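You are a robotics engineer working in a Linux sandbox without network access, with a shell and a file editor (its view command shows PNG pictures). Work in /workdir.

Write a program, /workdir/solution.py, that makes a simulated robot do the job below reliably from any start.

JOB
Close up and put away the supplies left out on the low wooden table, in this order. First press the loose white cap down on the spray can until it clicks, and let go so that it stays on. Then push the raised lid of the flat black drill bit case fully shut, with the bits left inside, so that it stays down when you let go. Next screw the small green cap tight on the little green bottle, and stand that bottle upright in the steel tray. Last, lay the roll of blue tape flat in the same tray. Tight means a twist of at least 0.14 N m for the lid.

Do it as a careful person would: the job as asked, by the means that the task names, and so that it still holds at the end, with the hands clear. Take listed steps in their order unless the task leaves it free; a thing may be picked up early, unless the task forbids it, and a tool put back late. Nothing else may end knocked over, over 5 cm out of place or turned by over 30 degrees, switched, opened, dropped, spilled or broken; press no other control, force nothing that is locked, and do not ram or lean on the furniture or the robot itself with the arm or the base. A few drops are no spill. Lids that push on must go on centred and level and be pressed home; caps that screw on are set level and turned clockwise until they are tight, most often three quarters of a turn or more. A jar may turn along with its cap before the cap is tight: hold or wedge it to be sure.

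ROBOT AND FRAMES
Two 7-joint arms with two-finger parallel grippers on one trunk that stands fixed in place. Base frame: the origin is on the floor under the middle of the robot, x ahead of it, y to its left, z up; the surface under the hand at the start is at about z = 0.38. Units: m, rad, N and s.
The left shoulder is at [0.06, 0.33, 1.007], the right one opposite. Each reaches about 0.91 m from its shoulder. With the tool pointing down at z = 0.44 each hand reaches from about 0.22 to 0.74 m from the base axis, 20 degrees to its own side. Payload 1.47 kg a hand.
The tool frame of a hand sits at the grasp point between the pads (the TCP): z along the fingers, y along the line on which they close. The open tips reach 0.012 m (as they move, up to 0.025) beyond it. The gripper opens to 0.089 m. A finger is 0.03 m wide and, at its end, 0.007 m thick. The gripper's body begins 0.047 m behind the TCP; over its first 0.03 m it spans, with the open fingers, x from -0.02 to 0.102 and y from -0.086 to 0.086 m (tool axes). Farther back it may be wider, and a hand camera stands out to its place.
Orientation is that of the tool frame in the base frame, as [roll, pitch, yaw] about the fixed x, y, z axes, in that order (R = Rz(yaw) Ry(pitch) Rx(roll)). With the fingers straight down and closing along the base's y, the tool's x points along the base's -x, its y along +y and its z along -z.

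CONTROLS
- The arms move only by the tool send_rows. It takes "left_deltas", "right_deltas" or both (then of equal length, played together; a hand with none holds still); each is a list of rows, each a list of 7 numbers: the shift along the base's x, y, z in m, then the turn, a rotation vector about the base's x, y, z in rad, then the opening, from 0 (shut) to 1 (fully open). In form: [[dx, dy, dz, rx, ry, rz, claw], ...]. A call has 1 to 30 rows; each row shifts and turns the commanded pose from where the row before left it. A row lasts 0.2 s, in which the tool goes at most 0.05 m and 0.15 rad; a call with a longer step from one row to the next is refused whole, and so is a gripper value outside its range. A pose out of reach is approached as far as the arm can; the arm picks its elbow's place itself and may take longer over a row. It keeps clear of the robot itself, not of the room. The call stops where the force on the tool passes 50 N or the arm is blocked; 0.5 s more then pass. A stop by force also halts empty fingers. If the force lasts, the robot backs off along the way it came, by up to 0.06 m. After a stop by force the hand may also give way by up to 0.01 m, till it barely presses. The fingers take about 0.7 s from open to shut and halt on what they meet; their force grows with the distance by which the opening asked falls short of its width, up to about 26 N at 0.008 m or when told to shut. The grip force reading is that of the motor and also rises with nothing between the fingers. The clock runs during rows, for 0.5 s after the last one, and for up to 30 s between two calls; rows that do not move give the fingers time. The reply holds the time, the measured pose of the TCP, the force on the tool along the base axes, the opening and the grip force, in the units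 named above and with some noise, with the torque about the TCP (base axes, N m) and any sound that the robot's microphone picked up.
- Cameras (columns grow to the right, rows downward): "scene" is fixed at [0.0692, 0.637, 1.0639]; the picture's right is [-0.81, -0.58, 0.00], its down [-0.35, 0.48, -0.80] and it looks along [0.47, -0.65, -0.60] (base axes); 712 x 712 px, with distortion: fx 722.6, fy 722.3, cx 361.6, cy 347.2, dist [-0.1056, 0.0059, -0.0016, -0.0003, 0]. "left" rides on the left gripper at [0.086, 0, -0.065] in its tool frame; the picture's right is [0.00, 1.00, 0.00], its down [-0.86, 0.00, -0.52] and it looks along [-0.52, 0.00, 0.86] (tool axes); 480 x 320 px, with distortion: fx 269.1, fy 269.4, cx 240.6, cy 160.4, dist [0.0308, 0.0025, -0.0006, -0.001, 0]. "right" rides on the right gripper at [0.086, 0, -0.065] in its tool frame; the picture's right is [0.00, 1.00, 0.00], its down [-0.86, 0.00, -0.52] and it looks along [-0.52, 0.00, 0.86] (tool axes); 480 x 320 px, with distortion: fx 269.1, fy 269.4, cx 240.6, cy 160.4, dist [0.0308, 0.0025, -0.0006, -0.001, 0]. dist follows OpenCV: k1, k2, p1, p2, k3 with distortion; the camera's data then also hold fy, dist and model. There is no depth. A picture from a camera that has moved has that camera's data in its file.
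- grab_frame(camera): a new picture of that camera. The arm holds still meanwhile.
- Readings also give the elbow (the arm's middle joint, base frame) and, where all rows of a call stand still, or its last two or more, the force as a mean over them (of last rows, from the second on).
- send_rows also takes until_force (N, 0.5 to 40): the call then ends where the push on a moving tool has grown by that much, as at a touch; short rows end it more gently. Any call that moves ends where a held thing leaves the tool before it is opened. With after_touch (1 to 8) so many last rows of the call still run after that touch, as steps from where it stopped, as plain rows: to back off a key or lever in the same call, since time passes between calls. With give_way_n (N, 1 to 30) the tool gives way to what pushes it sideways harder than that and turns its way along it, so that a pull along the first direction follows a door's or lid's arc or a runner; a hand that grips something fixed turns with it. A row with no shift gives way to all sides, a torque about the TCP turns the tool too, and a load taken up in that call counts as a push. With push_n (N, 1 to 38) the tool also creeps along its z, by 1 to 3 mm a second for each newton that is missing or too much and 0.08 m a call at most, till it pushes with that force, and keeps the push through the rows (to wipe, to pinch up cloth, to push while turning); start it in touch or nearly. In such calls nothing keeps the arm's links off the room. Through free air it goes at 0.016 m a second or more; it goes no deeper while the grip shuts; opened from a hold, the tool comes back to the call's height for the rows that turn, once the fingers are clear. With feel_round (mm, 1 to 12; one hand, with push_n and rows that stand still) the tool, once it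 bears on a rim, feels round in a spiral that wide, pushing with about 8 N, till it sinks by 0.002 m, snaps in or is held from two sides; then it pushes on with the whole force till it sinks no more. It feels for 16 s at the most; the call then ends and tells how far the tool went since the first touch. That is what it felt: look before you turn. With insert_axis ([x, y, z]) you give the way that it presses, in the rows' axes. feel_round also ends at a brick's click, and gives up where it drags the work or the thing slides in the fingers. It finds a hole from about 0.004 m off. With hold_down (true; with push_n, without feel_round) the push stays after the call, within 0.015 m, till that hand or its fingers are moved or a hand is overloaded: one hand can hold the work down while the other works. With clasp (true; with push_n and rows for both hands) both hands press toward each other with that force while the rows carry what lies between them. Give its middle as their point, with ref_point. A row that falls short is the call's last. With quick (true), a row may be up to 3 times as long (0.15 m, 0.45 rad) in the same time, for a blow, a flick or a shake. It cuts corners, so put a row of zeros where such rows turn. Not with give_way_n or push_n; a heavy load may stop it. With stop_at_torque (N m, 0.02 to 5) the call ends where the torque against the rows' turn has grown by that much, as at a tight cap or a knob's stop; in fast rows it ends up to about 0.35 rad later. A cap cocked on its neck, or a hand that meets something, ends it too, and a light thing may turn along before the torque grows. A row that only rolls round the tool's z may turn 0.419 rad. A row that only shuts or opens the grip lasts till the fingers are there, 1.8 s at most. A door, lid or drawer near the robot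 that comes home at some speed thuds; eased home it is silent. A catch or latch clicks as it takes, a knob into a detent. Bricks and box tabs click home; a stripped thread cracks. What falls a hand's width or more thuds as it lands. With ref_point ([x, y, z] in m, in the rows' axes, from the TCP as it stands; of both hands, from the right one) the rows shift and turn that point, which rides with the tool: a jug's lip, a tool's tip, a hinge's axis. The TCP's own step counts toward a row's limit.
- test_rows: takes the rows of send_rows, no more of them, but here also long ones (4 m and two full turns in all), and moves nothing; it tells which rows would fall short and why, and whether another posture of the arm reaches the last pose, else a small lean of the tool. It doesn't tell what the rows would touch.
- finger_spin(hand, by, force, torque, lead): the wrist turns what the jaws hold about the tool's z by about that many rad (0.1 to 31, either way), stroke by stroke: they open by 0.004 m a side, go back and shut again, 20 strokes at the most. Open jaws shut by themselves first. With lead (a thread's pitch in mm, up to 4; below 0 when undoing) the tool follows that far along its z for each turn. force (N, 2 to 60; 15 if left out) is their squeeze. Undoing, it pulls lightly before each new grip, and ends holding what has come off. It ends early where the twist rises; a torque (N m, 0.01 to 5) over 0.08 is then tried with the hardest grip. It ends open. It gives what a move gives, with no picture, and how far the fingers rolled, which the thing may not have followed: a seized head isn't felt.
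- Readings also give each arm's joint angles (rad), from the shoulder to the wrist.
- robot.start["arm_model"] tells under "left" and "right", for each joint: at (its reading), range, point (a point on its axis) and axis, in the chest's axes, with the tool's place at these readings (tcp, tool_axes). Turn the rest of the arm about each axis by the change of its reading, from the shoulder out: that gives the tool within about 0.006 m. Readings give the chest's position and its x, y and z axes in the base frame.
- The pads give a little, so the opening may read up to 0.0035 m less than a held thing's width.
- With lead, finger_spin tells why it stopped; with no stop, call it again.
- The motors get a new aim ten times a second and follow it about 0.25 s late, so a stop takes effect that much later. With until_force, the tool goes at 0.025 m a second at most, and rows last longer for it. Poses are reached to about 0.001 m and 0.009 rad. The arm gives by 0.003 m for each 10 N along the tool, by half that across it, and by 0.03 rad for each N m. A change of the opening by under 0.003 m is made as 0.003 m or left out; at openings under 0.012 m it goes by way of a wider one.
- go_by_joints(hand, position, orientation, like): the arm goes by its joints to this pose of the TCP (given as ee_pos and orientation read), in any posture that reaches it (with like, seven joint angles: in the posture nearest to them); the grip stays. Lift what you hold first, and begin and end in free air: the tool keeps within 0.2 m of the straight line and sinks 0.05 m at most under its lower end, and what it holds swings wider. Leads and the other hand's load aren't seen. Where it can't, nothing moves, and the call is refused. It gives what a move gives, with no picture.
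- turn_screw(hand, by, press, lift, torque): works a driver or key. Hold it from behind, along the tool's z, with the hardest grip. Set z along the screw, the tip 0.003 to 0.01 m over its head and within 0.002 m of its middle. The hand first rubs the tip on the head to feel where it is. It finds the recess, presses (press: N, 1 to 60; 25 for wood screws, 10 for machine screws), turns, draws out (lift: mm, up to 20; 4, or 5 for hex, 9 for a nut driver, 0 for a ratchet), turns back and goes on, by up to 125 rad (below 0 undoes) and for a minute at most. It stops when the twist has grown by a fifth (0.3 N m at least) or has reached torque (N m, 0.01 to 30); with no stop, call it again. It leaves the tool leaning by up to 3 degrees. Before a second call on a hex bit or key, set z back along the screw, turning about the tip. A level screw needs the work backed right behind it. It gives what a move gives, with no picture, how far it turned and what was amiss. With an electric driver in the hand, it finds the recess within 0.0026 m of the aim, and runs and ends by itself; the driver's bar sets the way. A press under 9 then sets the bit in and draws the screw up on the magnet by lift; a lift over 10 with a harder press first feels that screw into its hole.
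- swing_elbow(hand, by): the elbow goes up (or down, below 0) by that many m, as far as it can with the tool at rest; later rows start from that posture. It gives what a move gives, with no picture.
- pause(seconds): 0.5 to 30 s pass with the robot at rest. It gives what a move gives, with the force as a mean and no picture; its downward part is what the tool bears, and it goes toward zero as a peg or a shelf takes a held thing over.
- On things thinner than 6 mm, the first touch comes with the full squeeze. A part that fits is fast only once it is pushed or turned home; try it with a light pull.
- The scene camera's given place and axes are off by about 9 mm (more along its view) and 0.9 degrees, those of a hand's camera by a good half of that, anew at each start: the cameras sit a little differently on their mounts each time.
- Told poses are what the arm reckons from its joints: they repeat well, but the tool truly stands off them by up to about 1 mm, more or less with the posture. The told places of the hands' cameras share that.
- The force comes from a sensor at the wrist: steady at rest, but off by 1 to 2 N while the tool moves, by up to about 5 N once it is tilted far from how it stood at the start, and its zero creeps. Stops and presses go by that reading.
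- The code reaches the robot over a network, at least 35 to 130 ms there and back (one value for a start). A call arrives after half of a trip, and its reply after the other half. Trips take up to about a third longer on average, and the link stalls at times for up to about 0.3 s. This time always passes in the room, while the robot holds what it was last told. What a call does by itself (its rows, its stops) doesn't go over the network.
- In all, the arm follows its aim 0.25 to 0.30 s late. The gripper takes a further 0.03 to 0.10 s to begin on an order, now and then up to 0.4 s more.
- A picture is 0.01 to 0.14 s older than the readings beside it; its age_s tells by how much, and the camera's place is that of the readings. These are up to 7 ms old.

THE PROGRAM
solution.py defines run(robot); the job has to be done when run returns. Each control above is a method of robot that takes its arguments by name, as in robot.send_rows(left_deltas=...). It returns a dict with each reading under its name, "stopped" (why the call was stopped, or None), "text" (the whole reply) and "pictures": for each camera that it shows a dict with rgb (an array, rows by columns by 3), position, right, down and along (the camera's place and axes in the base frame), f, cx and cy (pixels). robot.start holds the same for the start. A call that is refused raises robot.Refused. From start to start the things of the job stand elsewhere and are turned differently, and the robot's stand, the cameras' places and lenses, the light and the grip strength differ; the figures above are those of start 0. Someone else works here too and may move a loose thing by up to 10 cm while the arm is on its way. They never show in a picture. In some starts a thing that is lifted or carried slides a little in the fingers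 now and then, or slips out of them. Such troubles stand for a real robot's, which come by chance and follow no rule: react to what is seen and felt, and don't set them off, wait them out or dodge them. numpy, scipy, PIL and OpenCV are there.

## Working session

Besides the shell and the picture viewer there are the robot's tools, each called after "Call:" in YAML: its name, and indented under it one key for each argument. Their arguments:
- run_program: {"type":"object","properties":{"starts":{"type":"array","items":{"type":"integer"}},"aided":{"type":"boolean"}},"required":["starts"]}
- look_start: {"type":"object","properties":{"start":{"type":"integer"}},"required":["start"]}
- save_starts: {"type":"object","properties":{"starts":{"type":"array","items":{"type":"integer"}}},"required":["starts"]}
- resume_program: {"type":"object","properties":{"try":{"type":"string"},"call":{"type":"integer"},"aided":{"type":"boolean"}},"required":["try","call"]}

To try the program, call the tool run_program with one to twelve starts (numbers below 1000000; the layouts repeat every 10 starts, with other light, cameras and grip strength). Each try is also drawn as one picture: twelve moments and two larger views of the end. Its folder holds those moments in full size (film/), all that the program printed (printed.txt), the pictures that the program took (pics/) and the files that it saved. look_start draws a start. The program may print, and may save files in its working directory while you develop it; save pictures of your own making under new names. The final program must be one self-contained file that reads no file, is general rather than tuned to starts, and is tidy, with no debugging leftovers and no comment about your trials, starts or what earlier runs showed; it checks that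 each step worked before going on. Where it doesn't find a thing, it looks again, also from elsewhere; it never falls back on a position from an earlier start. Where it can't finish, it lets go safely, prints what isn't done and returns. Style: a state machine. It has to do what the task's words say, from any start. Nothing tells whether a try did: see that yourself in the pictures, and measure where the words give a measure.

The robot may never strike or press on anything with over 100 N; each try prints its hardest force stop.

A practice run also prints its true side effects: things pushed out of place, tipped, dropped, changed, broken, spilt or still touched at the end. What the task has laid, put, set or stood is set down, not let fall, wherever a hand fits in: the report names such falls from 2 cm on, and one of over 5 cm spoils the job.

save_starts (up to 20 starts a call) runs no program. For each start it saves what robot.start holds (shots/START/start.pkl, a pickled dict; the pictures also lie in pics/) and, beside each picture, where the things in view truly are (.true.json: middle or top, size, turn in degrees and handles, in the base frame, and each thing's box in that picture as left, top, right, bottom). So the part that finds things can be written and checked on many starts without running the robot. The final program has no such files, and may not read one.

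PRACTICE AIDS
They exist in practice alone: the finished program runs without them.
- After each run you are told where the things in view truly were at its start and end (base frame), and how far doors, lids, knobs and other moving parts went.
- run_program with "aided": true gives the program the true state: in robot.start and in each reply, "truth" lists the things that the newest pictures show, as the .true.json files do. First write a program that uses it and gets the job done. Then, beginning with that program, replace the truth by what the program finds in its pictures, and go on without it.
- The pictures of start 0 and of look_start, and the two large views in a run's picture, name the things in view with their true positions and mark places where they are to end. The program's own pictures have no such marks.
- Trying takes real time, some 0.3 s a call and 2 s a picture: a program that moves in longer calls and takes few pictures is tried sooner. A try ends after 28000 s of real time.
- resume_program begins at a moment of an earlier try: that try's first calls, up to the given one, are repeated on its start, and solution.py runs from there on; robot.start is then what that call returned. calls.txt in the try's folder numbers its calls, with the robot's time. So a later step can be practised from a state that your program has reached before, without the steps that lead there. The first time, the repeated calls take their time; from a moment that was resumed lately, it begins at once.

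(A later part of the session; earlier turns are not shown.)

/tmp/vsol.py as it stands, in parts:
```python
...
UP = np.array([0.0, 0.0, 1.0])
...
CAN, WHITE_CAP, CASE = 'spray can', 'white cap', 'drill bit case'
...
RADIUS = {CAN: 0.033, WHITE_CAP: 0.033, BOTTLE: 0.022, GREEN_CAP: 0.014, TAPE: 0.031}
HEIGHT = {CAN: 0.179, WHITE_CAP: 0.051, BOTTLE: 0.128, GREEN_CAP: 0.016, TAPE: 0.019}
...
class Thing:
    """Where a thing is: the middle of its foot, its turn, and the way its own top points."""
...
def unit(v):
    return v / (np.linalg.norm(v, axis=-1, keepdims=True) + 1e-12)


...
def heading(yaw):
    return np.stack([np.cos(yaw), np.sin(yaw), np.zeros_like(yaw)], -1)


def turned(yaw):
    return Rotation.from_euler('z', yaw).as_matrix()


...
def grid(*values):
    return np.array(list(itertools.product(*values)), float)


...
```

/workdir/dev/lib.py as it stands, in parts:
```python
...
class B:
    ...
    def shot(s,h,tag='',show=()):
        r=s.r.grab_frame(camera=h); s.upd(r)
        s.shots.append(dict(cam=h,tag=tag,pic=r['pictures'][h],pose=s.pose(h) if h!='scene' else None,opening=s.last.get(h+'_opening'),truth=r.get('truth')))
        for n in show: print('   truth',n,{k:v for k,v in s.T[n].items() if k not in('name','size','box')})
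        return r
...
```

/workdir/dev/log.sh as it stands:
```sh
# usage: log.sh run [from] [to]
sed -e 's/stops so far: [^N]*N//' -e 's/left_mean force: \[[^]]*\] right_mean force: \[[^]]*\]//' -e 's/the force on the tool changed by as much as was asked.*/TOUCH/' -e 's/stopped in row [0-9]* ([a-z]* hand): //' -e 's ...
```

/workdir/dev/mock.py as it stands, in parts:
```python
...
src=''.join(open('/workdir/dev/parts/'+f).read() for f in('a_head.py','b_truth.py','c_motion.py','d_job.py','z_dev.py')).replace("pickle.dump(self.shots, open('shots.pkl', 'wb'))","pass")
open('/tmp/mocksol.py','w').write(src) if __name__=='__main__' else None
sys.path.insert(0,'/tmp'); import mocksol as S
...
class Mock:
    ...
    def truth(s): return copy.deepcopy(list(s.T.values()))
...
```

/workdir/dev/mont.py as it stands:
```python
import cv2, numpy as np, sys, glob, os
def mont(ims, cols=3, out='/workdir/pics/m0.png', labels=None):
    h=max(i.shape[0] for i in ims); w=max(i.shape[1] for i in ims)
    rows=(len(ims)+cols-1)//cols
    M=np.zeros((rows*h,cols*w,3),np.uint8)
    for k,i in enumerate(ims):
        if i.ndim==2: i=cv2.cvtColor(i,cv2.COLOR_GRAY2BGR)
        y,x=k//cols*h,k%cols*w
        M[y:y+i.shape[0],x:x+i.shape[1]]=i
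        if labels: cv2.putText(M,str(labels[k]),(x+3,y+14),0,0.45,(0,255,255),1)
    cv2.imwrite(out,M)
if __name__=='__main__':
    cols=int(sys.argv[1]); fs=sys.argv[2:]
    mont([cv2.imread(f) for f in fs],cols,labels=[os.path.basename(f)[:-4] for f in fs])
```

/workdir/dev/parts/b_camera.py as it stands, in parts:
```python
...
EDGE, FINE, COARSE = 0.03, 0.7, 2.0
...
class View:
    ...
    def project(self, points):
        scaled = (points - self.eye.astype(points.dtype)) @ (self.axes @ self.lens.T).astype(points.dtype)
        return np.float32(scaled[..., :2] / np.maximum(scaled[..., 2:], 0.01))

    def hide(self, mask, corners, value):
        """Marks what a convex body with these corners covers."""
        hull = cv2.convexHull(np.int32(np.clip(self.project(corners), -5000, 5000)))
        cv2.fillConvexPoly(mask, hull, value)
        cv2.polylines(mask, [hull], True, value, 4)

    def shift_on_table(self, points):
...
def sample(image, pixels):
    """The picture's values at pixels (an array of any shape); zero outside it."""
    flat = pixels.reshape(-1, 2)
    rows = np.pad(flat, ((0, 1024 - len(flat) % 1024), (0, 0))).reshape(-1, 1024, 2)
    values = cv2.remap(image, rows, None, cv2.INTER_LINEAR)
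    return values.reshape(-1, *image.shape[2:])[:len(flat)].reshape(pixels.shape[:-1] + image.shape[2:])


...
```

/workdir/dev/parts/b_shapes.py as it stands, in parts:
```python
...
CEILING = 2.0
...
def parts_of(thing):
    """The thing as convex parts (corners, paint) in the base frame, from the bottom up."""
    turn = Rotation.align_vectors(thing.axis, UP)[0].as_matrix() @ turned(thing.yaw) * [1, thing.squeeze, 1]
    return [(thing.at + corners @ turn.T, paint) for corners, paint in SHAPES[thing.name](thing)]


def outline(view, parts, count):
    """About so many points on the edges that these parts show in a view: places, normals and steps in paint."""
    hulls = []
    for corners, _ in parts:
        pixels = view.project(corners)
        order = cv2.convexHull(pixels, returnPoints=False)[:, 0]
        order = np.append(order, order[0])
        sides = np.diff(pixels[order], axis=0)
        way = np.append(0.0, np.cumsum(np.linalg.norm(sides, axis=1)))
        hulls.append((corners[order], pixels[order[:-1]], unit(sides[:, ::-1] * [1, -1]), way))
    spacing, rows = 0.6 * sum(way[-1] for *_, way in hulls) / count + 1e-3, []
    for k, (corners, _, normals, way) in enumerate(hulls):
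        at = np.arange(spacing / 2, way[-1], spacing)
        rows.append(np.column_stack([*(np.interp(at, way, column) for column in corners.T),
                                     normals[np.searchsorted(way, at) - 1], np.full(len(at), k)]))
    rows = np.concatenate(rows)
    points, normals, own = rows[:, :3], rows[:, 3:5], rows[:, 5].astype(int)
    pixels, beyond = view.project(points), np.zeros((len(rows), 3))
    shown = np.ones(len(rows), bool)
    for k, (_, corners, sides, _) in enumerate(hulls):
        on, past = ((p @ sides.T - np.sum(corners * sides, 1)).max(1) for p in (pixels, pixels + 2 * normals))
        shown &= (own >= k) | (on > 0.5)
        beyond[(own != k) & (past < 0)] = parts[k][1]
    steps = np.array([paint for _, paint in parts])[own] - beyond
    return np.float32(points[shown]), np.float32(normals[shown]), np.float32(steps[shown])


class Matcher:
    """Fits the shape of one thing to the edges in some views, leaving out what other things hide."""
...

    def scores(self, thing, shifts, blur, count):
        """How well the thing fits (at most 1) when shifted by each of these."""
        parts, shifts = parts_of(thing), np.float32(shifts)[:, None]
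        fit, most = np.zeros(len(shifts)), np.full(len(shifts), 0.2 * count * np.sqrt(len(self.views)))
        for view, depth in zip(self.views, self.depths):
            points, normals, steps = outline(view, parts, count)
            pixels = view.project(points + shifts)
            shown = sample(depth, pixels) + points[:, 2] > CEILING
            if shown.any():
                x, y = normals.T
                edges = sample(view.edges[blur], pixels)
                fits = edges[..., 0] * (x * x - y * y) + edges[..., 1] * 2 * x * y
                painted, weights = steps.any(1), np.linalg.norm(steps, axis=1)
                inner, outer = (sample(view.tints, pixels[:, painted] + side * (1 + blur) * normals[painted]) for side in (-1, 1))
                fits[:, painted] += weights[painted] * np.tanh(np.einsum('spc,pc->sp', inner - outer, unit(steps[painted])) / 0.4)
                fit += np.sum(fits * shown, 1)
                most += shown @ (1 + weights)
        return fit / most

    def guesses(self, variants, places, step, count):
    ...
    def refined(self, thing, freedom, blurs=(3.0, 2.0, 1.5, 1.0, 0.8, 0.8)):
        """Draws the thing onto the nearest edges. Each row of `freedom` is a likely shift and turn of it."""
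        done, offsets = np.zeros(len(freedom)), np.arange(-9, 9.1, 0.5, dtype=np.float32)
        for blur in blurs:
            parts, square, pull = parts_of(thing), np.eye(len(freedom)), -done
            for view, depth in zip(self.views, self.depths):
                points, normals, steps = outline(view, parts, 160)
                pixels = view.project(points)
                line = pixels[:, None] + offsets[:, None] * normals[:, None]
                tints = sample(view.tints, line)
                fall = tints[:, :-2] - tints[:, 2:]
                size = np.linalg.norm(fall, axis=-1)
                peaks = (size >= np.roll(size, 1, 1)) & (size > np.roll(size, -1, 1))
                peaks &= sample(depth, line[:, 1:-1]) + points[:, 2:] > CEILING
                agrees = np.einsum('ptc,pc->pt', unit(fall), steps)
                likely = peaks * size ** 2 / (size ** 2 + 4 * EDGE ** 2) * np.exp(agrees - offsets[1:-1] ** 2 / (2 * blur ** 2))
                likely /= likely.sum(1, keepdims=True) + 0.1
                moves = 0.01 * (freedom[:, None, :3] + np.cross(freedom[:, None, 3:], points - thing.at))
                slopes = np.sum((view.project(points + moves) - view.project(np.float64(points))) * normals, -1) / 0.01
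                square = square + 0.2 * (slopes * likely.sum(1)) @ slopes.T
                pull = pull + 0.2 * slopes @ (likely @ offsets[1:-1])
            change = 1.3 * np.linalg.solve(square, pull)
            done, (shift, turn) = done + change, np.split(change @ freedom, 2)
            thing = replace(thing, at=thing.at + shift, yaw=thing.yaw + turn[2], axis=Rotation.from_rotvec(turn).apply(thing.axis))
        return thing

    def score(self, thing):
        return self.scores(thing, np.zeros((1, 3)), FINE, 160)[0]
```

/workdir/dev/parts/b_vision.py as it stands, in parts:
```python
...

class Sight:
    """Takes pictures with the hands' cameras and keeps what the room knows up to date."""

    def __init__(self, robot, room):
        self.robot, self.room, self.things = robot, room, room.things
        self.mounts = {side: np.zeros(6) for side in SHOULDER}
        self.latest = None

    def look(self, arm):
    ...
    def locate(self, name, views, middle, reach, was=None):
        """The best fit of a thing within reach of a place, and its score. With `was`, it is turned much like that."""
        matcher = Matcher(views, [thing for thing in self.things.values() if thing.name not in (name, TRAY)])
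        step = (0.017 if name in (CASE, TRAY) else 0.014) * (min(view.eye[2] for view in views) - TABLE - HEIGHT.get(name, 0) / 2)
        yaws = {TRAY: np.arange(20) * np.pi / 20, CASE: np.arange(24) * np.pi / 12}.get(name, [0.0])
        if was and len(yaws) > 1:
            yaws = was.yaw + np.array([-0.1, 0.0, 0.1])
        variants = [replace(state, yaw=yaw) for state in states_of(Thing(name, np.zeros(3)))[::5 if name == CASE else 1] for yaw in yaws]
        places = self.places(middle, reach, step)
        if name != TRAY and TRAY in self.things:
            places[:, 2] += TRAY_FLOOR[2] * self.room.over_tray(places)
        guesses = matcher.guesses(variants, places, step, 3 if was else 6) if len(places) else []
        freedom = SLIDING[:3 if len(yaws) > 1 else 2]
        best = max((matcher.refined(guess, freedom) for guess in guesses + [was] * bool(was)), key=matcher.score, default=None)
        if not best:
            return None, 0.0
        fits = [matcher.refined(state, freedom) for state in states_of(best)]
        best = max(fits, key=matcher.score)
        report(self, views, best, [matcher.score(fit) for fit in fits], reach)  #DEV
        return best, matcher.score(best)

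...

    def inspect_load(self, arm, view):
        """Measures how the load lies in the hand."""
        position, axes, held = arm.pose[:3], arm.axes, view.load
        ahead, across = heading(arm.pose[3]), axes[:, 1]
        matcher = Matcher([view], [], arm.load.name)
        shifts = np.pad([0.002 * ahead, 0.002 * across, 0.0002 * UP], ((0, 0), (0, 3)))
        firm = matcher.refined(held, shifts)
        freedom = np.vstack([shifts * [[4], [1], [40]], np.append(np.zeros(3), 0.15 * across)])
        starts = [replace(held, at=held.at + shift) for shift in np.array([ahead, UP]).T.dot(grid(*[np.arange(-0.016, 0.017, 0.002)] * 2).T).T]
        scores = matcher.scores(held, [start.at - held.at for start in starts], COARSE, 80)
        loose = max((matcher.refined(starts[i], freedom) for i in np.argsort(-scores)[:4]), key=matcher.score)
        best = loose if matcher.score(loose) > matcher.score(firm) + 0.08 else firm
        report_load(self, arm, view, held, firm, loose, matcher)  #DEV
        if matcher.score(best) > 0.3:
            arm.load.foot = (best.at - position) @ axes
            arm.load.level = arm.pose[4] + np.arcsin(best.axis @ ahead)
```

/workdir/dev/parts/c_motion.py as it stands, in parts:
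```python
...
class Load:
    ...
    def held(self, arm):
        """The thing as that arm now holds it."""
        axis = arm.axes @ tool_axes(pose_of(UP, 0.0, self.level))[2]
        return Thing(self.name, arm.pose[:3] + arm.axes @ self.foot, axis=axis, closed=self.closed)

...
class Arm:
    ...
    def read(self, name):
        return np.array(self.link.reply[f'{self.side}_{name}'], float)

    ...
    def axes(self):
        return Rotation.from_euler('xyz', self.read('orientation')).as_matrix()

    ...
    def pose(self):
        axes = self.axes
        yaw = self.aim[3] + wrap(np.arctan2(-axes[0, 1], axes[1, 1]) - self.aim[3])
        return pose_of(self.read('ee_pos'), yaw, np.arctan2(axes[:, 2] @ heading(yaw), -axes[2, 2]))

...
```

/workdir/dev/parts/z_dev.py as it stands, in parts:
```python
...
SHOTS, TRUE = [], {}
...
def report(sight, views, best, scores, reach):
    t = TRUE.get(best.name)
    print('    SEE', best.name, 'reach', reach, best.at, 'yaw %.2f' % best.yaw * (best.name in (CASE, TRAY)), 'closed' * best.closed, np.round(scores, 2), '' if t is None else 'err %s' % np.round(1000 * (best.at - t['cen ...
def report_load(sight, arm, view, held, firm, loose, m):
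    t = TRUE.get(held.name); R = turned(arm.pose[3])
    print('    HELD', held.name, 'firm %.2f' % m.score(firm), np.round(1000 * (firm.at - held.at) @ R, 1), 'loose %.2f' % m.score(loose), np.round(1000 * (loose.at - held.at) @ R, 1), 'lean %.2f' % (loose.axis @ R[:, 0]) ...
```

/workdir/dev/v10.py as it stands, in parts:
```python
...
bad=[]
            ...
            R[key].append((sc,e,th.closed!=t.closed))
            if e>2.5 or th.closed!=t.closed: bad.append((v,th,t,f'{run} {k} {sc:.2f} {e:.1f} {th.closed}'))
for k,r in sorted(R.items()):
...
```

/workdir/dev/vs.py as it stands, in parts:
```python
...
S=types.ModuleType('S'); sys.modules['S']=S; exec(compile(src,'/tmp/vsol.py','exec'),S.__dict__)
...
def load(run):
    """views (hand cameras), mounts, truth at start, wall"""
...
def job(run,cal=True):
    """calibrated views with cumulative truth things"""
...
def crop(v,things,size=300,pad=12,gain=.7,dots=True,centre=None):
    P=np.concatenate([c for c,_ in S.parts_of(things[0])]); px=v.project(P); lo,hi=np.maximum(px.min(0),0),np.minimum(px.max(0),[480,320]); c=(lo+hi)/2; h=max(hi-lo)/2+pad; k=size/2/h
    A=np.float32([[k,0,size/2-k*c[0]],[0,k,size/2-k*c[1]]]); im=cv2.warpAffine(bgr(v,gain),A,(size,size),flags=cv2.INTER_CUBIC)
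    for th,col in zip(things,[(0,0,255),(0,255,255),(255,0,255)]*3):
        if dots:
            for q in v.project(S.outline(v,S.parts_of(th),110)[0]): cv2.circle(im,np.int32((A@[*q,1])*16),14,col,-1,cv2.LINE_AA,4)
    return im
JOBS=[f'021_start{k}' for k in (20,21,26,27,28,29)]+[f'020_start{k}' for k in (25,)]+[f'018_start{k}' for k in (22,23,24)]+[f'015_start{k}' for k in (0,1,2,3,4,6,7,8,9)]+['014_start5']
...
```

View /workdir/pics/m0.png

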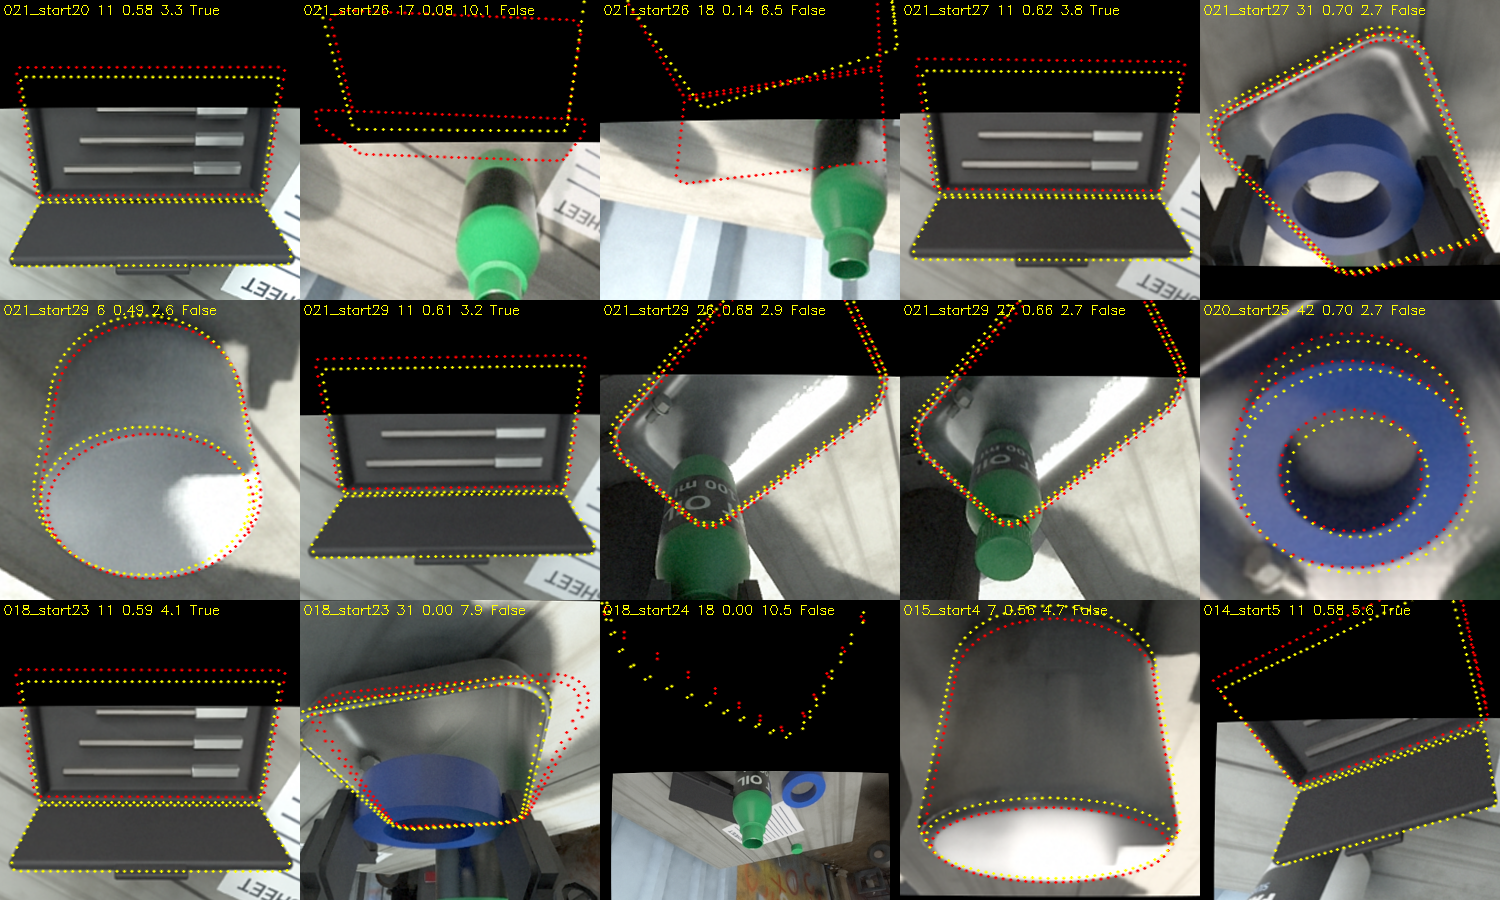

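```bash
cd /workdir/dev; python3 - <<'E'
p='parts/b_camera.py'; s=open(p).read()
s=s.replace("""        hull = cv2.convexHull(np.int32(np.clip(self.project(corners), -5000, 5000)))
        cv2.fillConvexPoly(mask, hull, value)
        cv2.polylines(mask, [hull], True, value, 4)
""","""        corners = corners[(corners - self.eye) @ self.axes[:, 2] > 0.01]
        if len(corners):
            hull = cv2.convexHull(np.int32(self.project(corners)))
            cv2.fillConvexPoly(mask, hull, value)
            cv2.polylines(mask, [hull], True, value, 4)
""")
open(p,'w').write(s)

p='parts/b_shapes.py'; s=open(p).read()
s=s.replace('''    """About so many points on the edges that these parts show in a view: places, normals and steps in paint."""''','''    """About so many points on the edges that these parts show in a view: places, normals, steps in paint, spacing."""''')
s=s.replace("np.float32(steps[shown])\n","np.float32(steps[shown]), spacing\n")
s=s.replace('''    def scores(self, thing, shifts, blur, count):
        """How well the thing fits (at most 1) when shifted by each of these."""
        parts, shifts = parts_of(thing), np.float32(shifts)[:, None]
        fit, most = np.zeros(len(shifts)), np.full(len(shifts), 0.2 * count * np.sqrt(len(self.views)))
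        for view, depth in zip(self.views, self.depths):
            points, normals, steps = outline(view, parts, count)
            pixels = view.project(points + shifts)
            shown = sample(depth, pixels) + points[:, 2] > CEILING
            if shown.any():
                x, y = normals.T
                edges = sample(view.edges[blur], pixels)
                fits = edges[..., 0] * (x * x - y * y) + edges[..., 1] * 2 * x * y
                painted, weights = steps.any(1), np.linalg.norm(steps, axis=1)
                inner, outer = (sample(view.tints, pixels[:, painted] + side * (1 + blur) * normals[painted]) for side in (-1, 1))
                fits[:, painted] += weights[painted] * np.tanh(np.einsum('spc,pc->sp', inner - outer, unit(steps[painted])) / 0.4)
                fit += np.sum(fits * shown, 1)
                most += shown @ (1 + weights)
        return fit / most
''','''    def fits(self, thing, shifts, blur, count):
        """For each view: how much of the shifted thing's outline is borne out, how much could be, and its spacing."""
        parts, shifts = parts_of(thing), np.float32(shifts)[:, None]
        for view, depth in zip(self.views, self.depths):
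            points, normals, steps, spacing = outline(view, parts, count)
            pixels = view.project(points + shifts)
            shown = sample(depth, pixels) + points[:, 2] > CEILING
            if shown.any():
                x, y = normals.T
                edges = sample(view.edges[blur], pixels)
                fits = edges[..., 0] * (x * x - y * y) + edges[..., 1] * 2 * x * y
                painted, weights = steps.any(1), np.linalg.norm(steps, axis=1)
                inner, outer = (sample(view.tints, pixels[:, painted] + side * (1 + blur) * normals[painted]) for side in (-1, 1))
                fits[:, painted] += weights[painted] * np.tanh(np.einsum('spc,pc->sp', inner - outer, unit(steps[painted])) / 0.4)
                yield np.sum(fits * shown, 1), shown @ (1 + weights), spacing

    def scores(self, thing, shifts, blur, count):
        """How well the thing fits (at most 1) when shifted by each of these."""
        fit, most = np.zeros(len(shifts)), 0.2 * count * np.sqrt(len(self.views))
        for borne_out, shown, _ in self.fits(thing, shifts, blur, count):
            fit, most = fit + borne_out, most + shown
        return fit / most
''')
s=s.replace("points, normals, steps = outline(view, parts, 160)","points, normals, steps, _ = outline(view, parts, 160)")
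s+='''
    def evidence(self, thing):
        """The length of edge that speaks for the thing, less what speaks against it."""
        return sum(spacing * (fit[0] - 0.35 * most[0]) for fit, most, spacing in self.fits(thing, np.zeros((1, 3)), FINE, 240))
'''
open(p,'w').write(s)

p='parts/b_vision.py'; s=open(p).read()
s=s.replace("""        best = max(fits, key=matcher.score)
        report(self, views, best, [matcher.score(fit) for fit in fits], reach)""","""        best = max(fits, key=matcher.evidence)
        report(self, views, best, [matcher.score(best)] + [matcher.evidence(fit) / matcher.evidence(best) for fit in fits if len(fits) > 1], reach)""")
i=s.index("    def inspect_load")
s=s[:i]+'''    def inspect_load(self, arm, view):
        """Measures how the load lies in the hand."""
        held = held_as_seen(view, arm.pose[:3])
        report_load(self, arm, view, held)  #DEV
        if held:
            arm.load.foot = (held.at - arm.pose[:3]) @ arm.axes
            arm.load.level = arm.pose[4] - np.arcsin(held.axis @ heading(held.yaw))
'''
s=s.replace('''class Sight:''','''def held_as_seen(view, pivot):
    """The load of a view as it truly lies. Between the pads it slides up or down more easily than forth or back."""
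    held, matcher = view.load, Matcher([view], [], held=True)
    ahead, across, _ = turned(held.yaw).T
    shifts = np.pad([0.0015 * ahead, 0.001 * across, 0.004 * UP], ((0, 0), (0, 3)))
    freedom = np.vstack([shifts, LEAN * np.append(np.cross(across, held.at - pivot), across)])
    slides = grid(np.arange(-0.008, 0.0081, 0.002), np.arange(-0.014, 0.0141, 0.002)) @ [ahead, UP]

    def doubt(slide):
        return PA * np.abs(slide @ ahead) + PU * np.abs(slide @ UP)

    likely = np.argsort(doubt(slides) - matcher.scores(held, slides, COARSE, 80))[:5]
    fits = [matcher.refined(replace(held, at=held.at + slide), freedom) for slide in [0.0, *slides[likely]]]
    best = max(fits, key=lambda fit: matcher.score(fit) - doubt(fit.at - held.at))
    best.score = matcher.score(best)  #DEV
    return best if matcher.score(best) > 0.2 else None


LEAN, PA, PU = 0.02, 10, 2


class Sight:''')
open(p,'w').write(s)

p='parts/c_motion.py'; s=open(p).read()
s=s.replace("""        return Thing(self.name, arm.pose[:3] + arm.axes @ self.foot, axis=axis, closed=self.closed)""",
"""        squeeze = self.width / (2 * RADIUS[WHITE_CAP]) if self.name == WHITE_CAP else 1.0
        return Thing(self.name, arm.pose[:3] + arm.axes @ self.foot, arm.pose[3], axis, closed=self.closed, squeeze=squeeze)""")
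open(p,'w').write(s)

p='parts/z_dev.py'; s=open(p).read()
i=s.index("def report_load")
s=s[:i]+'''def report_load(sight, arm, view, seen):
    held = view.load; t = TRUE.get(held.name); R = turned(arm.pose[3])
    print('    HELD', held.name, *(['unseen'] if not seen else ['%.2f' % seen.score, np.round(1000 * (seen.at - held.at) @ R, 1), 'lean %.2f' % (seen.axis @ R[:, 0])]), '' if t is None else 'true %s tilt %s' % (np.round(1000 * (t['centre'] - held.at - UP * t['size'][2] / 2) @ R, 1), t['tilt']))
'''
open(p,'w').write(s)
E
cat > v11.py <<'E'
"""held fits"""
from vs import *
from dataclasses import replace
import collections
D=[]
for run in JOBS:
    V,M,T,wall=job(run)
    for k,v in enumerate(V):
        n=v.shot.get('load')
        if n and n in v.truth and (len(sys.argv)<2 or sys.argv[1] in n):
            t=v.truth[n]; A=v.shot['pose'][1]; yaw=np.arctan2(-A[0,1],A[1,1])
            if t['tilt']<=1: D.append((v,S.Thing(n,np.array(t['centre'])-S.UP*t['size'][2]/2,yaw=yaw,closed=n==S.BOTTLE and v.things[n].closed,squeeze=v.shot['opening']/.066 if n==S.WHITE_CAP else 1),f'{run} {k}'))
def test(show=False):
  rng=np.random.default_rng(0); bad=[]
  for mode in ('none','up','ahead'):
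    R=collections.defaultdict(list)
    for v,t,l in D:
        F=S.turned(t.yaw); d=rng.normal(0,.0006,3)+rng.choice([-1,1])*rng.uniform(.003,.009)*{'none':0,'up':S.UP,'ahead':np.array([.7,0,0])}[mode]
        v.load=replace(t,at=t.at+F@d); b=S.held_as_seen(v,np.array(v.shot['pose'][0])); sc=b.score if b else 0; b=b or v.load
        mid=b.at+b.axis*S.HEIGHT[t.name]/2-S.UP*S.HEIGHT[t.name]/2
        e=1000*(b.at-t.at)@F; R[t.name].append((sc,*e,b.axis@F[:,0]))
        if np.abs(e[:2]).max()>2.5: bad.append((v,b,t,f'{l} {mode} {sc:.2f} {e.round(0)}'))
    for k,r in sorted(R.items()):
        r=np.array(r); print(f'{mode:6s}{k:10s} n {len(r)} score {np.percentile(r[:,0],[0,50]).round(2)} mean {r[:,1:].mean(0).round(2)} sd {r[:,1:].std(0).round(2)} max {np.abs(r[:,1:]).max(0).round(2)}')
  if bad: mont([crop(v,[a,b]) for v,a,b,l in bad[:20]],5,labels=[b[3] for b in bad])
if __name__=='__main__': test()
E
(python3 v10.py case 2>&1 | head; python3 v10.py tray 2>&1 | head;  python3 v10.py bottle 2>&1 | head; python3 v10.py can 2>&1 | head) > /tmp/o1 & time python3 v11.py 2>&1 | head -30; wait; cat /tmp/o1
```

```text
none  bottle     n 52 score [0.51 0.66] mean [-0.07  0.12  0.32 -0.  ] sd [0.71 0.62 0.54 0.01] max [2.01 1.55 1.67 0.02]
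none  green cap  n 26 score [0.46 0.61] mean [ 0.29  0.33 -0.23  0.01] sd [0.65 0.83 0.72 0.01] max [1.86 1.97 1.48 0.03]
none  tape       n 26 score [0.68 0.74] mean [ 0.03  0.27  0.01 -0.  ] sd [0.73 0.63 0.42 0.01] max [1.66 2.   1.03 0.02]
none  white cap  n 37 score [0.27 0.43] mean [0.13 0.28 0.06 0.01] sd [0.93 0.68 1.17 0.01] max [2.68 1.6  3.21 0.03]
up    bottle     n 52 score [0.47 0.66] mean [-0.07  0.11  0.35 -0.  ] sd [0.69 0.64 0.52 0.01] max [2.01 1.51 1.72 0.01]
up    green cap  n 26 score [0.5  0.62] mean [ 0.29  0.36 -0.24  0.01] sd [0.58 0.81 0.7  0.01] max [1.5  2.   1.73 0.03]
up    tape       n 26 score [0.68 0.74] mean [ 0.06  0.29 -0.   -0.  ] sd [0.78 0.63 0.38 0.01] max [1.72 1.97 1.06 0.02]
up    white cap  n 37 score [0.29 0.44] mean [ 0.31  0.27 -0.2   0.01] sd [1.06 0.67 1.12 0.01] max [3.03 1.61 3.03 0.03]
ahead bottle     n 52 score [0.47 0.66] mean [-0.06  0.12  0.31 -0.  ] sd [0.72 0.61 0.51 0.01] max [2.06 1.6  1.56 0.02]
ahead green cap  n 26 score [0.49 0.62] mean [ 0.59  0.33 -0.51  0.01] sd [1.12 0.8  1.03 0.01] max [3.16 1.92 3.08 0.03]
ahead tape       n 26 score [0.68 0.74] mean [ 0.12  0.28  0.01 -0.  ] sd [0.87 0.63 0.41 0.01] max [1.6  2.01 1.03 0.03]
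ahead white cap  n 37 score [0.29 0.44] mean [ 0.29  0.27 -0.28  0.01] sd [1.53 0.68 1.98 0.01] max [5.89 1.63 7.91 0.05]
Traceback (most recent call last):
  File "/workdir/dev/v10.py", line 20, in <module>
    th,sc=s.locate(n,[v],was.at,.012,was)
          ~~~~~~~~^^^^^^^^^^^^^^^^^^^^^^^
  File "/tmp/vsol.py", line 500, in locate
    report(self, views, best, [matcher.score(best)] + [matcher.evidence(fit) / matcher.evidence(best) for fit in fits if len(fits) > 1], reach)  #DEV
                                                       ~~~~~~~~~~~~~~~~~~~~~~^~~~~~~~~~~~~~~~~~~~~~~~
ZeroDivisionError: division by zero
tray                               n  30 score min/10/50 [0.   0.57 0.65] err 50/90/max [ 1.   1.7 10.2] wrong state 0
tray hold bottle                   n  13 score min/10/50 [0.51 0.56 0.66] err 50/90/max [1.  1.6 2.9] wrong state 0
tray hold tape                     n  13 score min/10/50 [0.48 0.54 0.67] err 50/90/max [0.9 1.9 2.9] wrong state 0
bottle                             n  31 score min/10/50 [0.62 0.65 0.71] err 50/90/max [0.9 1.6 2.2] wrong state 0
bottle closed                      n  27 score min/10/50 [0.55 0.58 0.63] err 50/90/max [1.  1.6 1.9] wrong state 0
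bottle closed low                  n  13 score min/10/50 [0.55 0.61 0.66] err 50/90/max [1.  1.5 1.9] wrong state 0
bottle hold green cap              n  13 score min/10/50 [0.48 0.49 0.58] err 50/90/max [0.5 1.3 1.5] wrong state 0
bottle low                         n  16 score min/10/50 [0.68 0.7  0.74] err 50/90/max [1.  1.5 1.8] wrong state 0
spray can closed                   n  39 score min/10/50 [0.45 0.47 0.53] err 50/90/max [0.8 1.5 2. ] wrong state 0
spray can hold white cap           n  19 score min/10/50 [0.51 0.55 0.6 ] err 50/90/max [0.9 1.2 1.4] wrong state 0
real	0m59.074s
user	0m56.643s
sys	0m1.695s
```

```bash
cd /workdir/dev; python3 - <<'E'
p='parts/b_vision.py'; s=open(p).read()
s=s.replace("matcher.evidence(fit) / matcher.evidence(best) for","matcher.evidence(fit) / (abs(matcher.evidence(best)) + 1) for")
s=s.replace("""            arm.load.level = arm.pose[4] - np.arcsin(held.axis @ heading(held.yaw))
""","""            if abs((held.axis - view.load.axis) @ heading(held.yaw)) > 0.035:
                arm.load.level = arm.pose[4] + np.arcsin(held.axis @ heading(held.yaw))
""")
s=s.replace("LEAN * np","0.02 * np").replace("PA * np","10 * np").replace("PU * np","2 * np").replace("LEAN, PA, PU = 0.02, 10, 2\n\n\n","")
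open(p,'w').write(s)
E
python3 v10.py case 2>&1 | head; cat v6.py
```

```text
drill bit case                     n  13 score min/10/50 [0.5  0.52 0.6 ] err 50/90/max [1.1 2.3 2.4] wrong state 0
drill bit case closed              n  18 score min/10/50 [0.   0.48 0.73] err 50/90/max [ 1.   4.1 10.2] wrong state 2
drill bit case closed hold bottle  n   2 score min/10/50 [0.68 0.68 0.69] err 50/90/max [0.9 1.2 1.2] wrong state 1
drill bit case closed hold green cap n   1 score min/10/50 [0.36 0.36 0.36] err 50/90/max [1.1 1.1 1.1] wrong state 0
from vs import *
import multiprocessing as mp
cv2.setNumThreads(1)
def one(r):
    V,M,T,wall=load(r); V=V[2:8] if '022' in r else V[:6]; out=[r[4:]]; S.print=lambda *a: out.append('bolts %s'%np.round(a[1],2)) if 'bolts' in a[0] else None
    room=S.Room(); sg=S.Sight(None,room); t=time.time(); TH=things_of(T)
    def rp(s,v,b,sc,re): out.append('%s %s (%.1f %.1f)'%(b.name[:3],'/'.join('%.2f'%x for x in (sorted(sc)[::-1][:2])),*(1000*(b.at-TH[b.name].at)[:2]))+'C'*b.closed)
    S.report=rp
    try: sg.find_wall(V[:2]); sg.survey(V)
    except S.Setback as e: out.append(str(e))
    flip=np.cos(room.things[S.TRAY].yaw-TH[S.TRAY].yaw)
    return ' '.join(out)+' '+' '.join('%.0f%s'%(b[0]*flip*1000,'' if b[1]*flip>0 else '!') for b in room.bolts)+' %.0fs'%(time.time()-t)
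with mp.Pool(2) as P:
    for o in P.imap(one,[f'022_start{k}' for k in range(12)] if len(sys.argv)<2 else sys.argv[1:]): print(o,flush=True)
```

```bash
cd /workdir/runs; for d in 015_* 018_* 020_* 021_* 022_* 023_*; do echo "$d: $(grep -n "^[a-z]\|  truth" $d/log.txt | grep -B1 "  truth" | grep -v "^--" | sed 's/^[0-9]*: *//; s/truth //; s/ tilt 0//; s/, /,/g' | tr '\n' '|' | cut -c1-330)"; done | head -40
```

```text
015_start0: fit white cap|white cap [0.383,-0.396,0.611]|
015_start1: fit white cap|white cap [0.517,-0.203,0.613]|stage bottle|bottle [0.44,-0.064,0.473] tilt 1|seat green cap|green cap [0.439,-0.064,0.556]|stow bottle|bottle [0.315,-0.048,0.488] tilt 1|green cap [0.315,-0.049,0.548] tilt 1|stow tape|tape [0.315,0.033,0.433]|
015_start2: fit white cap|white cap [0.37,-0.26,0.612]|
015_start3: fit white cap|white cap [0.336,-0.251,0.611]|
015_start4: fit white cap|white cap [0.565,-0.13,0.619]|white cap [0.568,-0.136,0.553]|stage bottle|bottle [0.459,-0.035,0.474]|
015_start6: fit white cap|white cap [0.498,-0.135,0.616] tilt 2|white cap [0.497,-0.141,0.553]|stage bottle|bottle [0.4,-0.071,0.472] tilt 1|stage bottle|bottle [0.5,0.109,0.474]|seat green cap|green cap [0.5,0.107,0.556]|stow bottle|bottle [0.282,0.022,0.488]|green cap [0.282,0.022,0.548]|stow tape|tape [0.291,-0.056,0.433]|
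015_start7: fit white cap|white cap [0.461,-0.163,0.613]|
015_start8: 
015_start9: fit white cap|white cap [0.503,-0.242,0.612]|white cap [0.499,-0.243,0.553]|
018_start20: fit white cap|white cap [0.383,-0.398,0.612]|stage bottle|bottle [0.46,-0.118,0.467]|seat green cap|green cap [0.459,-0.114,0.556]|stow bottle|bottle [0.265,0.002,0.487]|green cap [0.265,0.002,0.547]|stow tape|tape [0.346,0.006,0.433]|
018_start22: fit white cap|white cap [0.37,-0.259,0.612]|stage bottle|bottle [0.47,-0.121,0.474] tilt 1|seat green cap|green cap [0.47,-0.119,0.555]|stow bottle|bottle [0.448,0.023,0.487]|green cap [0.448,0.023,0.547]|stow tape|tape [0.369,0.01,0.433]|
018_start23: fit white cap|white cap [0.337,-0.252,0.611]|stage bottle|bottle [0.439,0.089,0.474] tilt 1|seat green cap|green cap [0.438,0.089,0.556]|stow bottle|bottle [0.396,-0.045,0.488]|green cap [0.396,-0.045,0.548]|stow tape|tape [0.427,-0.121,0.432]|
018_start24: fit white cap|white cap [0.569,-0.136,0.613]|stage bottle|bottle [0.44,0.085,0.474] tilt 1|seat green cap|green cap [0.439,0.087,0.557]|stow bottle|bottle [0.328,0.064,0.488]|green cap [0.328,0.064,0.547]|stow tape|tape [0.351,-0.013,0.433]|
018_start27: fit white cap|white cap [0.459,-0.164,0.611]|stage bottle|bottle [0.461,-0.002,0.474]|seat green cap|green cap [0.46,-0.001,0.556]|recover|green cap [0.541,-0.023,0.418]|recover|green cap [0.561,-0.004,0.417]|seat green cap|green cap [0.46,-0.002,0.557]|stow bottle|bottle [0.376,0.041,0.487]|green cap [0.376,0.041,0.547]|stow ta
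018_start28: fit white cap|white cap [0.598,-0.285,0.612]|stage bottle|bottle [0.439,-0.13,0.473]|seat green cap|green cap [0.44,-0.131,0.556]|
018_start29: fit white cap|white cap [0.506,-0.244,0.611] tilt 1|white cap [0.502,-0.241,0.553]|stage bottle|bottle [0.44,0.0,0.474] tilt 1|seat green cap|green cap [0.439,-0.001,0.557]|stow bottle|bottle [0.256,-0.011,0.488]|green cap [0.256,-0.011,0.548]|stow tape|tape [0.332,-0.029,0.433]|
020_start20: fit white cap|white cap [0.384,-0.397,0.612]|stage bottle|bottle [0.463,-0.141,0.473] tilt 4|bottle [0.461,-0.138,0.444]|seat green cap|green cap [0.461,-0.139,0.556]|
020_start21: fit white cap|white cap [0.518,-0.204,0.611]|stage bottle|bottle [0.679,-0.029,0.464] tilt 2|bottle [0.58,0.018,0.474] tilt 2|bottle [0.578,0.018,0.444]|seat green cap|green cap [0.577,0.018,0.556]|stow bottle|bottle [0.316,-0.049,0.488]|green cap [0.316,-0.049,0.548]|stow tape|tape [0.316,0.033,0.433]|
020_start25: fit white cap|white cap [0.596,-0.022,0.612] tilt 1|stage bottle|bottle [0.44,-0.06,0.47]|seat green cap|green cap [0.439,-0.06,0.56]|stow bottle|bottle [0.367,-0.008,0.488]|green cap [0.367,-0.008,0.548]|stow tape|tape [0.354,0.068,0.433]|
020_start26: 
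020_start27: fit white cap|white cap [0.46,-0.164,0.612]|stage bottle|bottle [0.46,-0.004,0.475] tilt 1|seat green cap|green cap [0.46,-0.002,0.556]|stow bottle|bottle [0.377,0.041,0.488]|green cap [0.376,0.041,0.547]|stow tape|tape [0.38,0.121,0.434]|
020_start28: fit white cap|white cap [0.599,-0.285,0.612]|stage bottle|bottle [0.443,-0.13,0.473] tilt 1|recover|green cap [0.416,0.16,0.74] tilt 11|green cap [0.52,0.01,0.418]|recover|green cap [0.416,0.159,0.745] tilt 11|green cap [0.519,0.01,0.418] tilt 1|recover|green cap [0.416,0.159,0.742] tilt 12|green cap [0.518,0.01,0.418]|give up|g
021_start20: fit white cap|white cap [0.383,-0.397,0.612]|stage bottle|bottle [0.461,-0.117,0.474] tilt 1|seat green cap|green cap [0.459,-0.117,0.556]|stow bottle|bottle [0.264,0.004,0.488]|green cap [0.264,0.004,0.547]|stow tape|tape [0.345,0.008,0.434]|
021_start21: fit white cap|white cap [0.518,-0.203,0.612]|stage bottle|bottle [0.679,-0.029,0.463] tilt 2|bottle [0.44,-0.105,0.474] tilt 2|bottle [0.438,-0.101,0.444]|seat green cap|green cap [0.437,-0.1,0.556]|stow bottle|bottle [0.316,-0.048,0.488]|green cap [0.316,-0.048,0.548]|stow tape|tape [0.317,0.031,0.433]|
021_start26: fit white cap|white cap [0.499,-0.14,0.612]|stage bottle|bottle [0.58,0.031,0.473] tilt 1|seat green cap|green cap [0.579,0.03,0.556]|stow bottle|bottle [0.282,0.023,0.488]|green cap [0.282,0.023,0.548]|stow tape|tape [0.289,-0.056,0.433]|
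021_start27: fit white cap|white cap [0.46,-0.164,0.611]|stage bottle|bottle [0.461,-0.002,0.473]|seat green cap|green cap [0.459,-0.002,0.556]|stow bottle|bottle [0.377,0.04,0.488]|green cap [0.377,0.041,0.548]|stow tape|tape [0.38,0.121,0.433]|
021_start28: fit white cap|white cap [0.599,-0.284,0.613]|stage bottle|bottle [0.727,-0.116,0.464] tilt 2|bottle [0.48,-0.091,0.474] tilt 2|seat green cap|green cap [0.479,-0.094,0.562]|stow bottle|bottle [0.402,-0.25,0.488]|green cap [0.402,-0.25,0.548] tilt 1|stow tape|tape [0.401,-0.109,0.389]|tape [0.333,-0.215,0.43]|
021_start29: fit white cap|white cap [0.506,-0.242,0.612]|white cap [0.502,-0.241,0.553]|stage bottle|bottle [0.44,-0.099,0.473]|seat green cap|green cap [0.441,-0.1,0.556]|stow bottle|bottle [0.255,-0.009,0.487]|green cap [0.256,-0.009,0.547] tilt 1|stow tape|tape [0.331,-0.029,0.434]|
022_start0: 
022_start1: 
022_start10: 
022_start11: 
022_start2: 
022_start3: 
022_start4: 
022_start5: 
022_start6: 
022_start7: 
022_start8: 
022_start9: 
```

```bash
cd /workdir/dev; sh log.sh 021_start28 | sed -n '/stow tape/,$p' | head -30 | cut -c1-190; python3 - <<'E' 2>&1 | head
from vs import *
V,M,T,wall=job('021_start28')
print([(k,v.truth['tape']['centre']) for k,v in enumerate(V) if 'tape' in v.truth])
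E
```

```text
215 stow tape
216 try tape right cost 7.92 [ 0.395 -0.079  0.405 -1.35   0.   ]
217 r 253.1 [0.4009,-0.2507,0.64] yaw -1.35 tilt 0.00 F [0.7,-0.4,-0.9] Tz 0.0 o 0.0889 q [0.2,0.6,0.0,2.6,-0.1,-0.0,-1.5]
218 r 254.7 [0.3953,-0.0795,0.6404] yaw -1.36 tilt 0.00 F [0.7,0.0,-0.4] Tz 0.0 o 0.0889 q [0.7,0.6,-0.0,2.4,0.1,0.2,-1.2]
219 r 256.4 [0.396,-0.0791,0.4752] yaw -1.35 tilt 0.00 F [0.6,-0.1,-0.4] Tz 0.0 o 0.0889 q [0.6,1.2,0.0,2.0,0.0,-0.1,-1.2]
220 r 258.0 [0.3952,-0.0794,0.4403] yaw -1.35 tilt 0.00 F [0.5,-0.3,-0.8] Tz 0.0 o 0.0861 q [0.6,1.3,0.0,1.9,0.0,-0.1,-1.2]
221 r 260.2 [0.3953,-0.0796,0.4052] yaw -1.35 tilt 0.00 F [0.5,-0.3,-0.8] Tz 0.0 o 0.0861 q [0.6,1.4,0.0,1.8,0.0,-0.1,-1.2]
222 truth tape [0.401,-0.109,0.389] tilt 0
223 r 261.6 [0.3955,-0.0795,0.4753] yaw -1.35 tilt 0.00 F [0.7,-0.3,-0.7] Tz 0.0 o 0.0861 q [0.6,1.2,0.0,2.0,-0.0,-0.1,-1.1]
224 try tape right cost 8.28 [ 0.401 -0.109  0.405 -2.1    0.   ]
225 r 264.3 [0.3949,-0.0801,0.6397] yaw -1.35 tilt 0.00 F [0.5,-0.3,-0.7] Tz 0.01 o 0.0889 q [0.7,0.6,-0.0,2.4,0.0,0.2,-1.2]
226 r 266.4 [0.4015,-0.1102,0.64] yaw -2.10 tilt 0.00 F [0.8,-0.7,-0.8] Tz 0.0 o 0.0889 q [0.7,0.6,-0.1,2.4,0.3,0.1,-0.7]
227 r 268.1 [0.4022,-0.11,0.4752] yaw -2.10 tilt 0.00 F [0.9,-0.4,-0.4] Tz 0.0 o 0.0889 q [0.6,1.2,0.0,2.1,0.3,-0.1,-0.7]
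228 r 269.1 [0.402,-0.1094,0.4401] yaw -2.10 tilt 0.01 F [0.6,-0.5,-1.0] Tz 0.01 o 0.0861 q [0.6,1.3,0.0,2.0,0.3,-0.1,-0.7]
229 r 271.4 [0.4014,-0.1096,0.4051] yaw -2.10 tilt 0.00 F [0.9,-0.4,-0.6] Tz 0.0 o 0.0861 q [0.6,1.4,0.0,1.8,0.3,-0.1,-0.7]
230 r 273.4 [0.4014,-0.1099,0.405] yaw -2.10 tilt 0.00 F [0.8,-0.1,-0.6] Tz 0.0 o 0.0616 q [0.6,1.4,0.0,1.8,0.3,-0.1,-0.7]
231 r 274.4 [0.4018,-0.1097,0.43] yaw -2.10 tilt 0.00 F [0.7,-0.5,-1.5] Tz 0.0 o 0.0616 q [0.6,1.3,0.0,1.9,0.3,-0.1,-0.7]
232 in hand tape change [ 0.0016 -0.0006 -0.0005] tilt 0
233 try tray right cost 7.88 [ 0.333  -0.216   0.4085 -1.05    0.    ]
234 r 276.0 [0.4012,-0.1097,0.4494] yaw -2.10 tilt 0.00 F [0.8,-0.3,-1.1] Tz 0.01 o 0.0616 q [0.6,1.3,0.0,2.0,0.3,-0.1,-0.7]
235 r 278.6 [0.3336,-0.2164,0.4502] yaw -1.05 tilt 0.00 F [1.2,-0.3,-0.9] Tz 0.0 o 0.0616 q [0.5,1.3,-0.1,2.3,-0.2,-0.4,-1.4]
236 r 279.5 [0.3337,-0.2163,0.4489] yaw -1.05 tilt 0.00 F [0.8,-0.4,-1.2] Tz 0.01 o 0.0616 q [0.5,1.3,-0.1,2.3,-0.2,-0.4,-1.4]
237 truth tape [0.333,-0.215,0.43] tilt 0
238 in hand tape change [-0.0002  0.0007  0.0039] tilt 0
239 r 280.5 [0.3336,-0.2164,0.4489] yaw -1.05 tilt 0.00 F [0.8,-0.4,-1.1] Tz 0.01 o 0.0616 q [0.5,1.3,-0.1,2.3,-0.2,-0.4,-1.4]
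240 r 283.1 [0.3325,-0.2169,0.4123] yaw -1.05 tilt 0.00 F [0.7,-0.4,-0.1] Tz 0.0 o 0.0616 q [0.5,1.4,-0.1,2.2,-0.2,-0.5,-1.4] TOUCH
241 r 284.2 [0.3324,-0.2169,0.4123] yaw -1.05 tilt 0.00 F [0.7,-0.2,-0.8] Tz 0.01 o 0.0683 q [0.5,1.4,-0.1,2.2,-0.2,-0.5,-1.4]
242 r 285.4 [0.3329,-0.2174,0.482] yaw -1.05 tilt 0.00 F [0.8,-0.2,-0.9] Tz 0.01 o 0.0683 q [0.5,1.2,-0.1,2.4,-0.3,-0.4,-1.4]
243 r 286.4 [0.3329,-0.2163,0.4821] yaw -1.05 tilt 0.00 F [0.7,-0.2,-0.7] Tz 0.0 o 0.0886 q [0.5,1.2,-0.1,2.4,-0.3,-0.4,-1.4]
244 check
[(0, [0.395, -0.079, 0.389]), (1, [0.395, -0.079, 0.389]), (2, [0.395, -0.079, 0.389]), (3, [0.395, -0.079, 0.389]), (4, [0.395, -0.079, 0.389]), (5, [0.395, -0.079, 0.389]), (6, [0.395, -0.079, 0.389]), (7, [0.395, -0.079, 0.389]), (8, [0.395, -0.079, 0.389]), (9, [0.395, -0.079, 0.389]), (10, [0.395, -0.079, 0.389]), (11, [0.395, -0.079, 0.389]), (12, [0.395, -0.079, 0.389]), (13, [0.395, -0.079, 0.389]), (14, [0.395, -0.079, 0.389]), (15, [0.395, -0.079, 0.389]), (16, [0.395, -0.079, 0.389]), (17, [0.395, -0.079, 0.389]), (18, [0.395, -0.079, 0.389]), (19, [0.395, -0.079, 0.389]), (20, [0.395, -0.079, 0.389]), (21, [0.395, -0.079, 0.389]), (22, [0.395, -0.079, 0.389]), (23, [0.395, -0.079, 0.389]), (24, [0.395, -0.079, 0.389]), (25, [0.395, -0.079, 0.389]), (26, [0.395, -0.079, 0.389]), (27, [0.395, -0.079, 0.389]), (28, [0.395, -0.079, 0.389]), (29, [0.401, -0.109, 0.389]), (30, [0.401, -0.109, 0.389]), (31, [0.401, -0.109, 0.389]), (32, [0.402, -0.108, 0.415]), (33, [0.333, -0.215, 0.43]), (34, [0.332, -0.215, 0.393]), (35, [0.332, -0.215, 0.393]), (36, [0.332, -0.215, 0.393])]
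```

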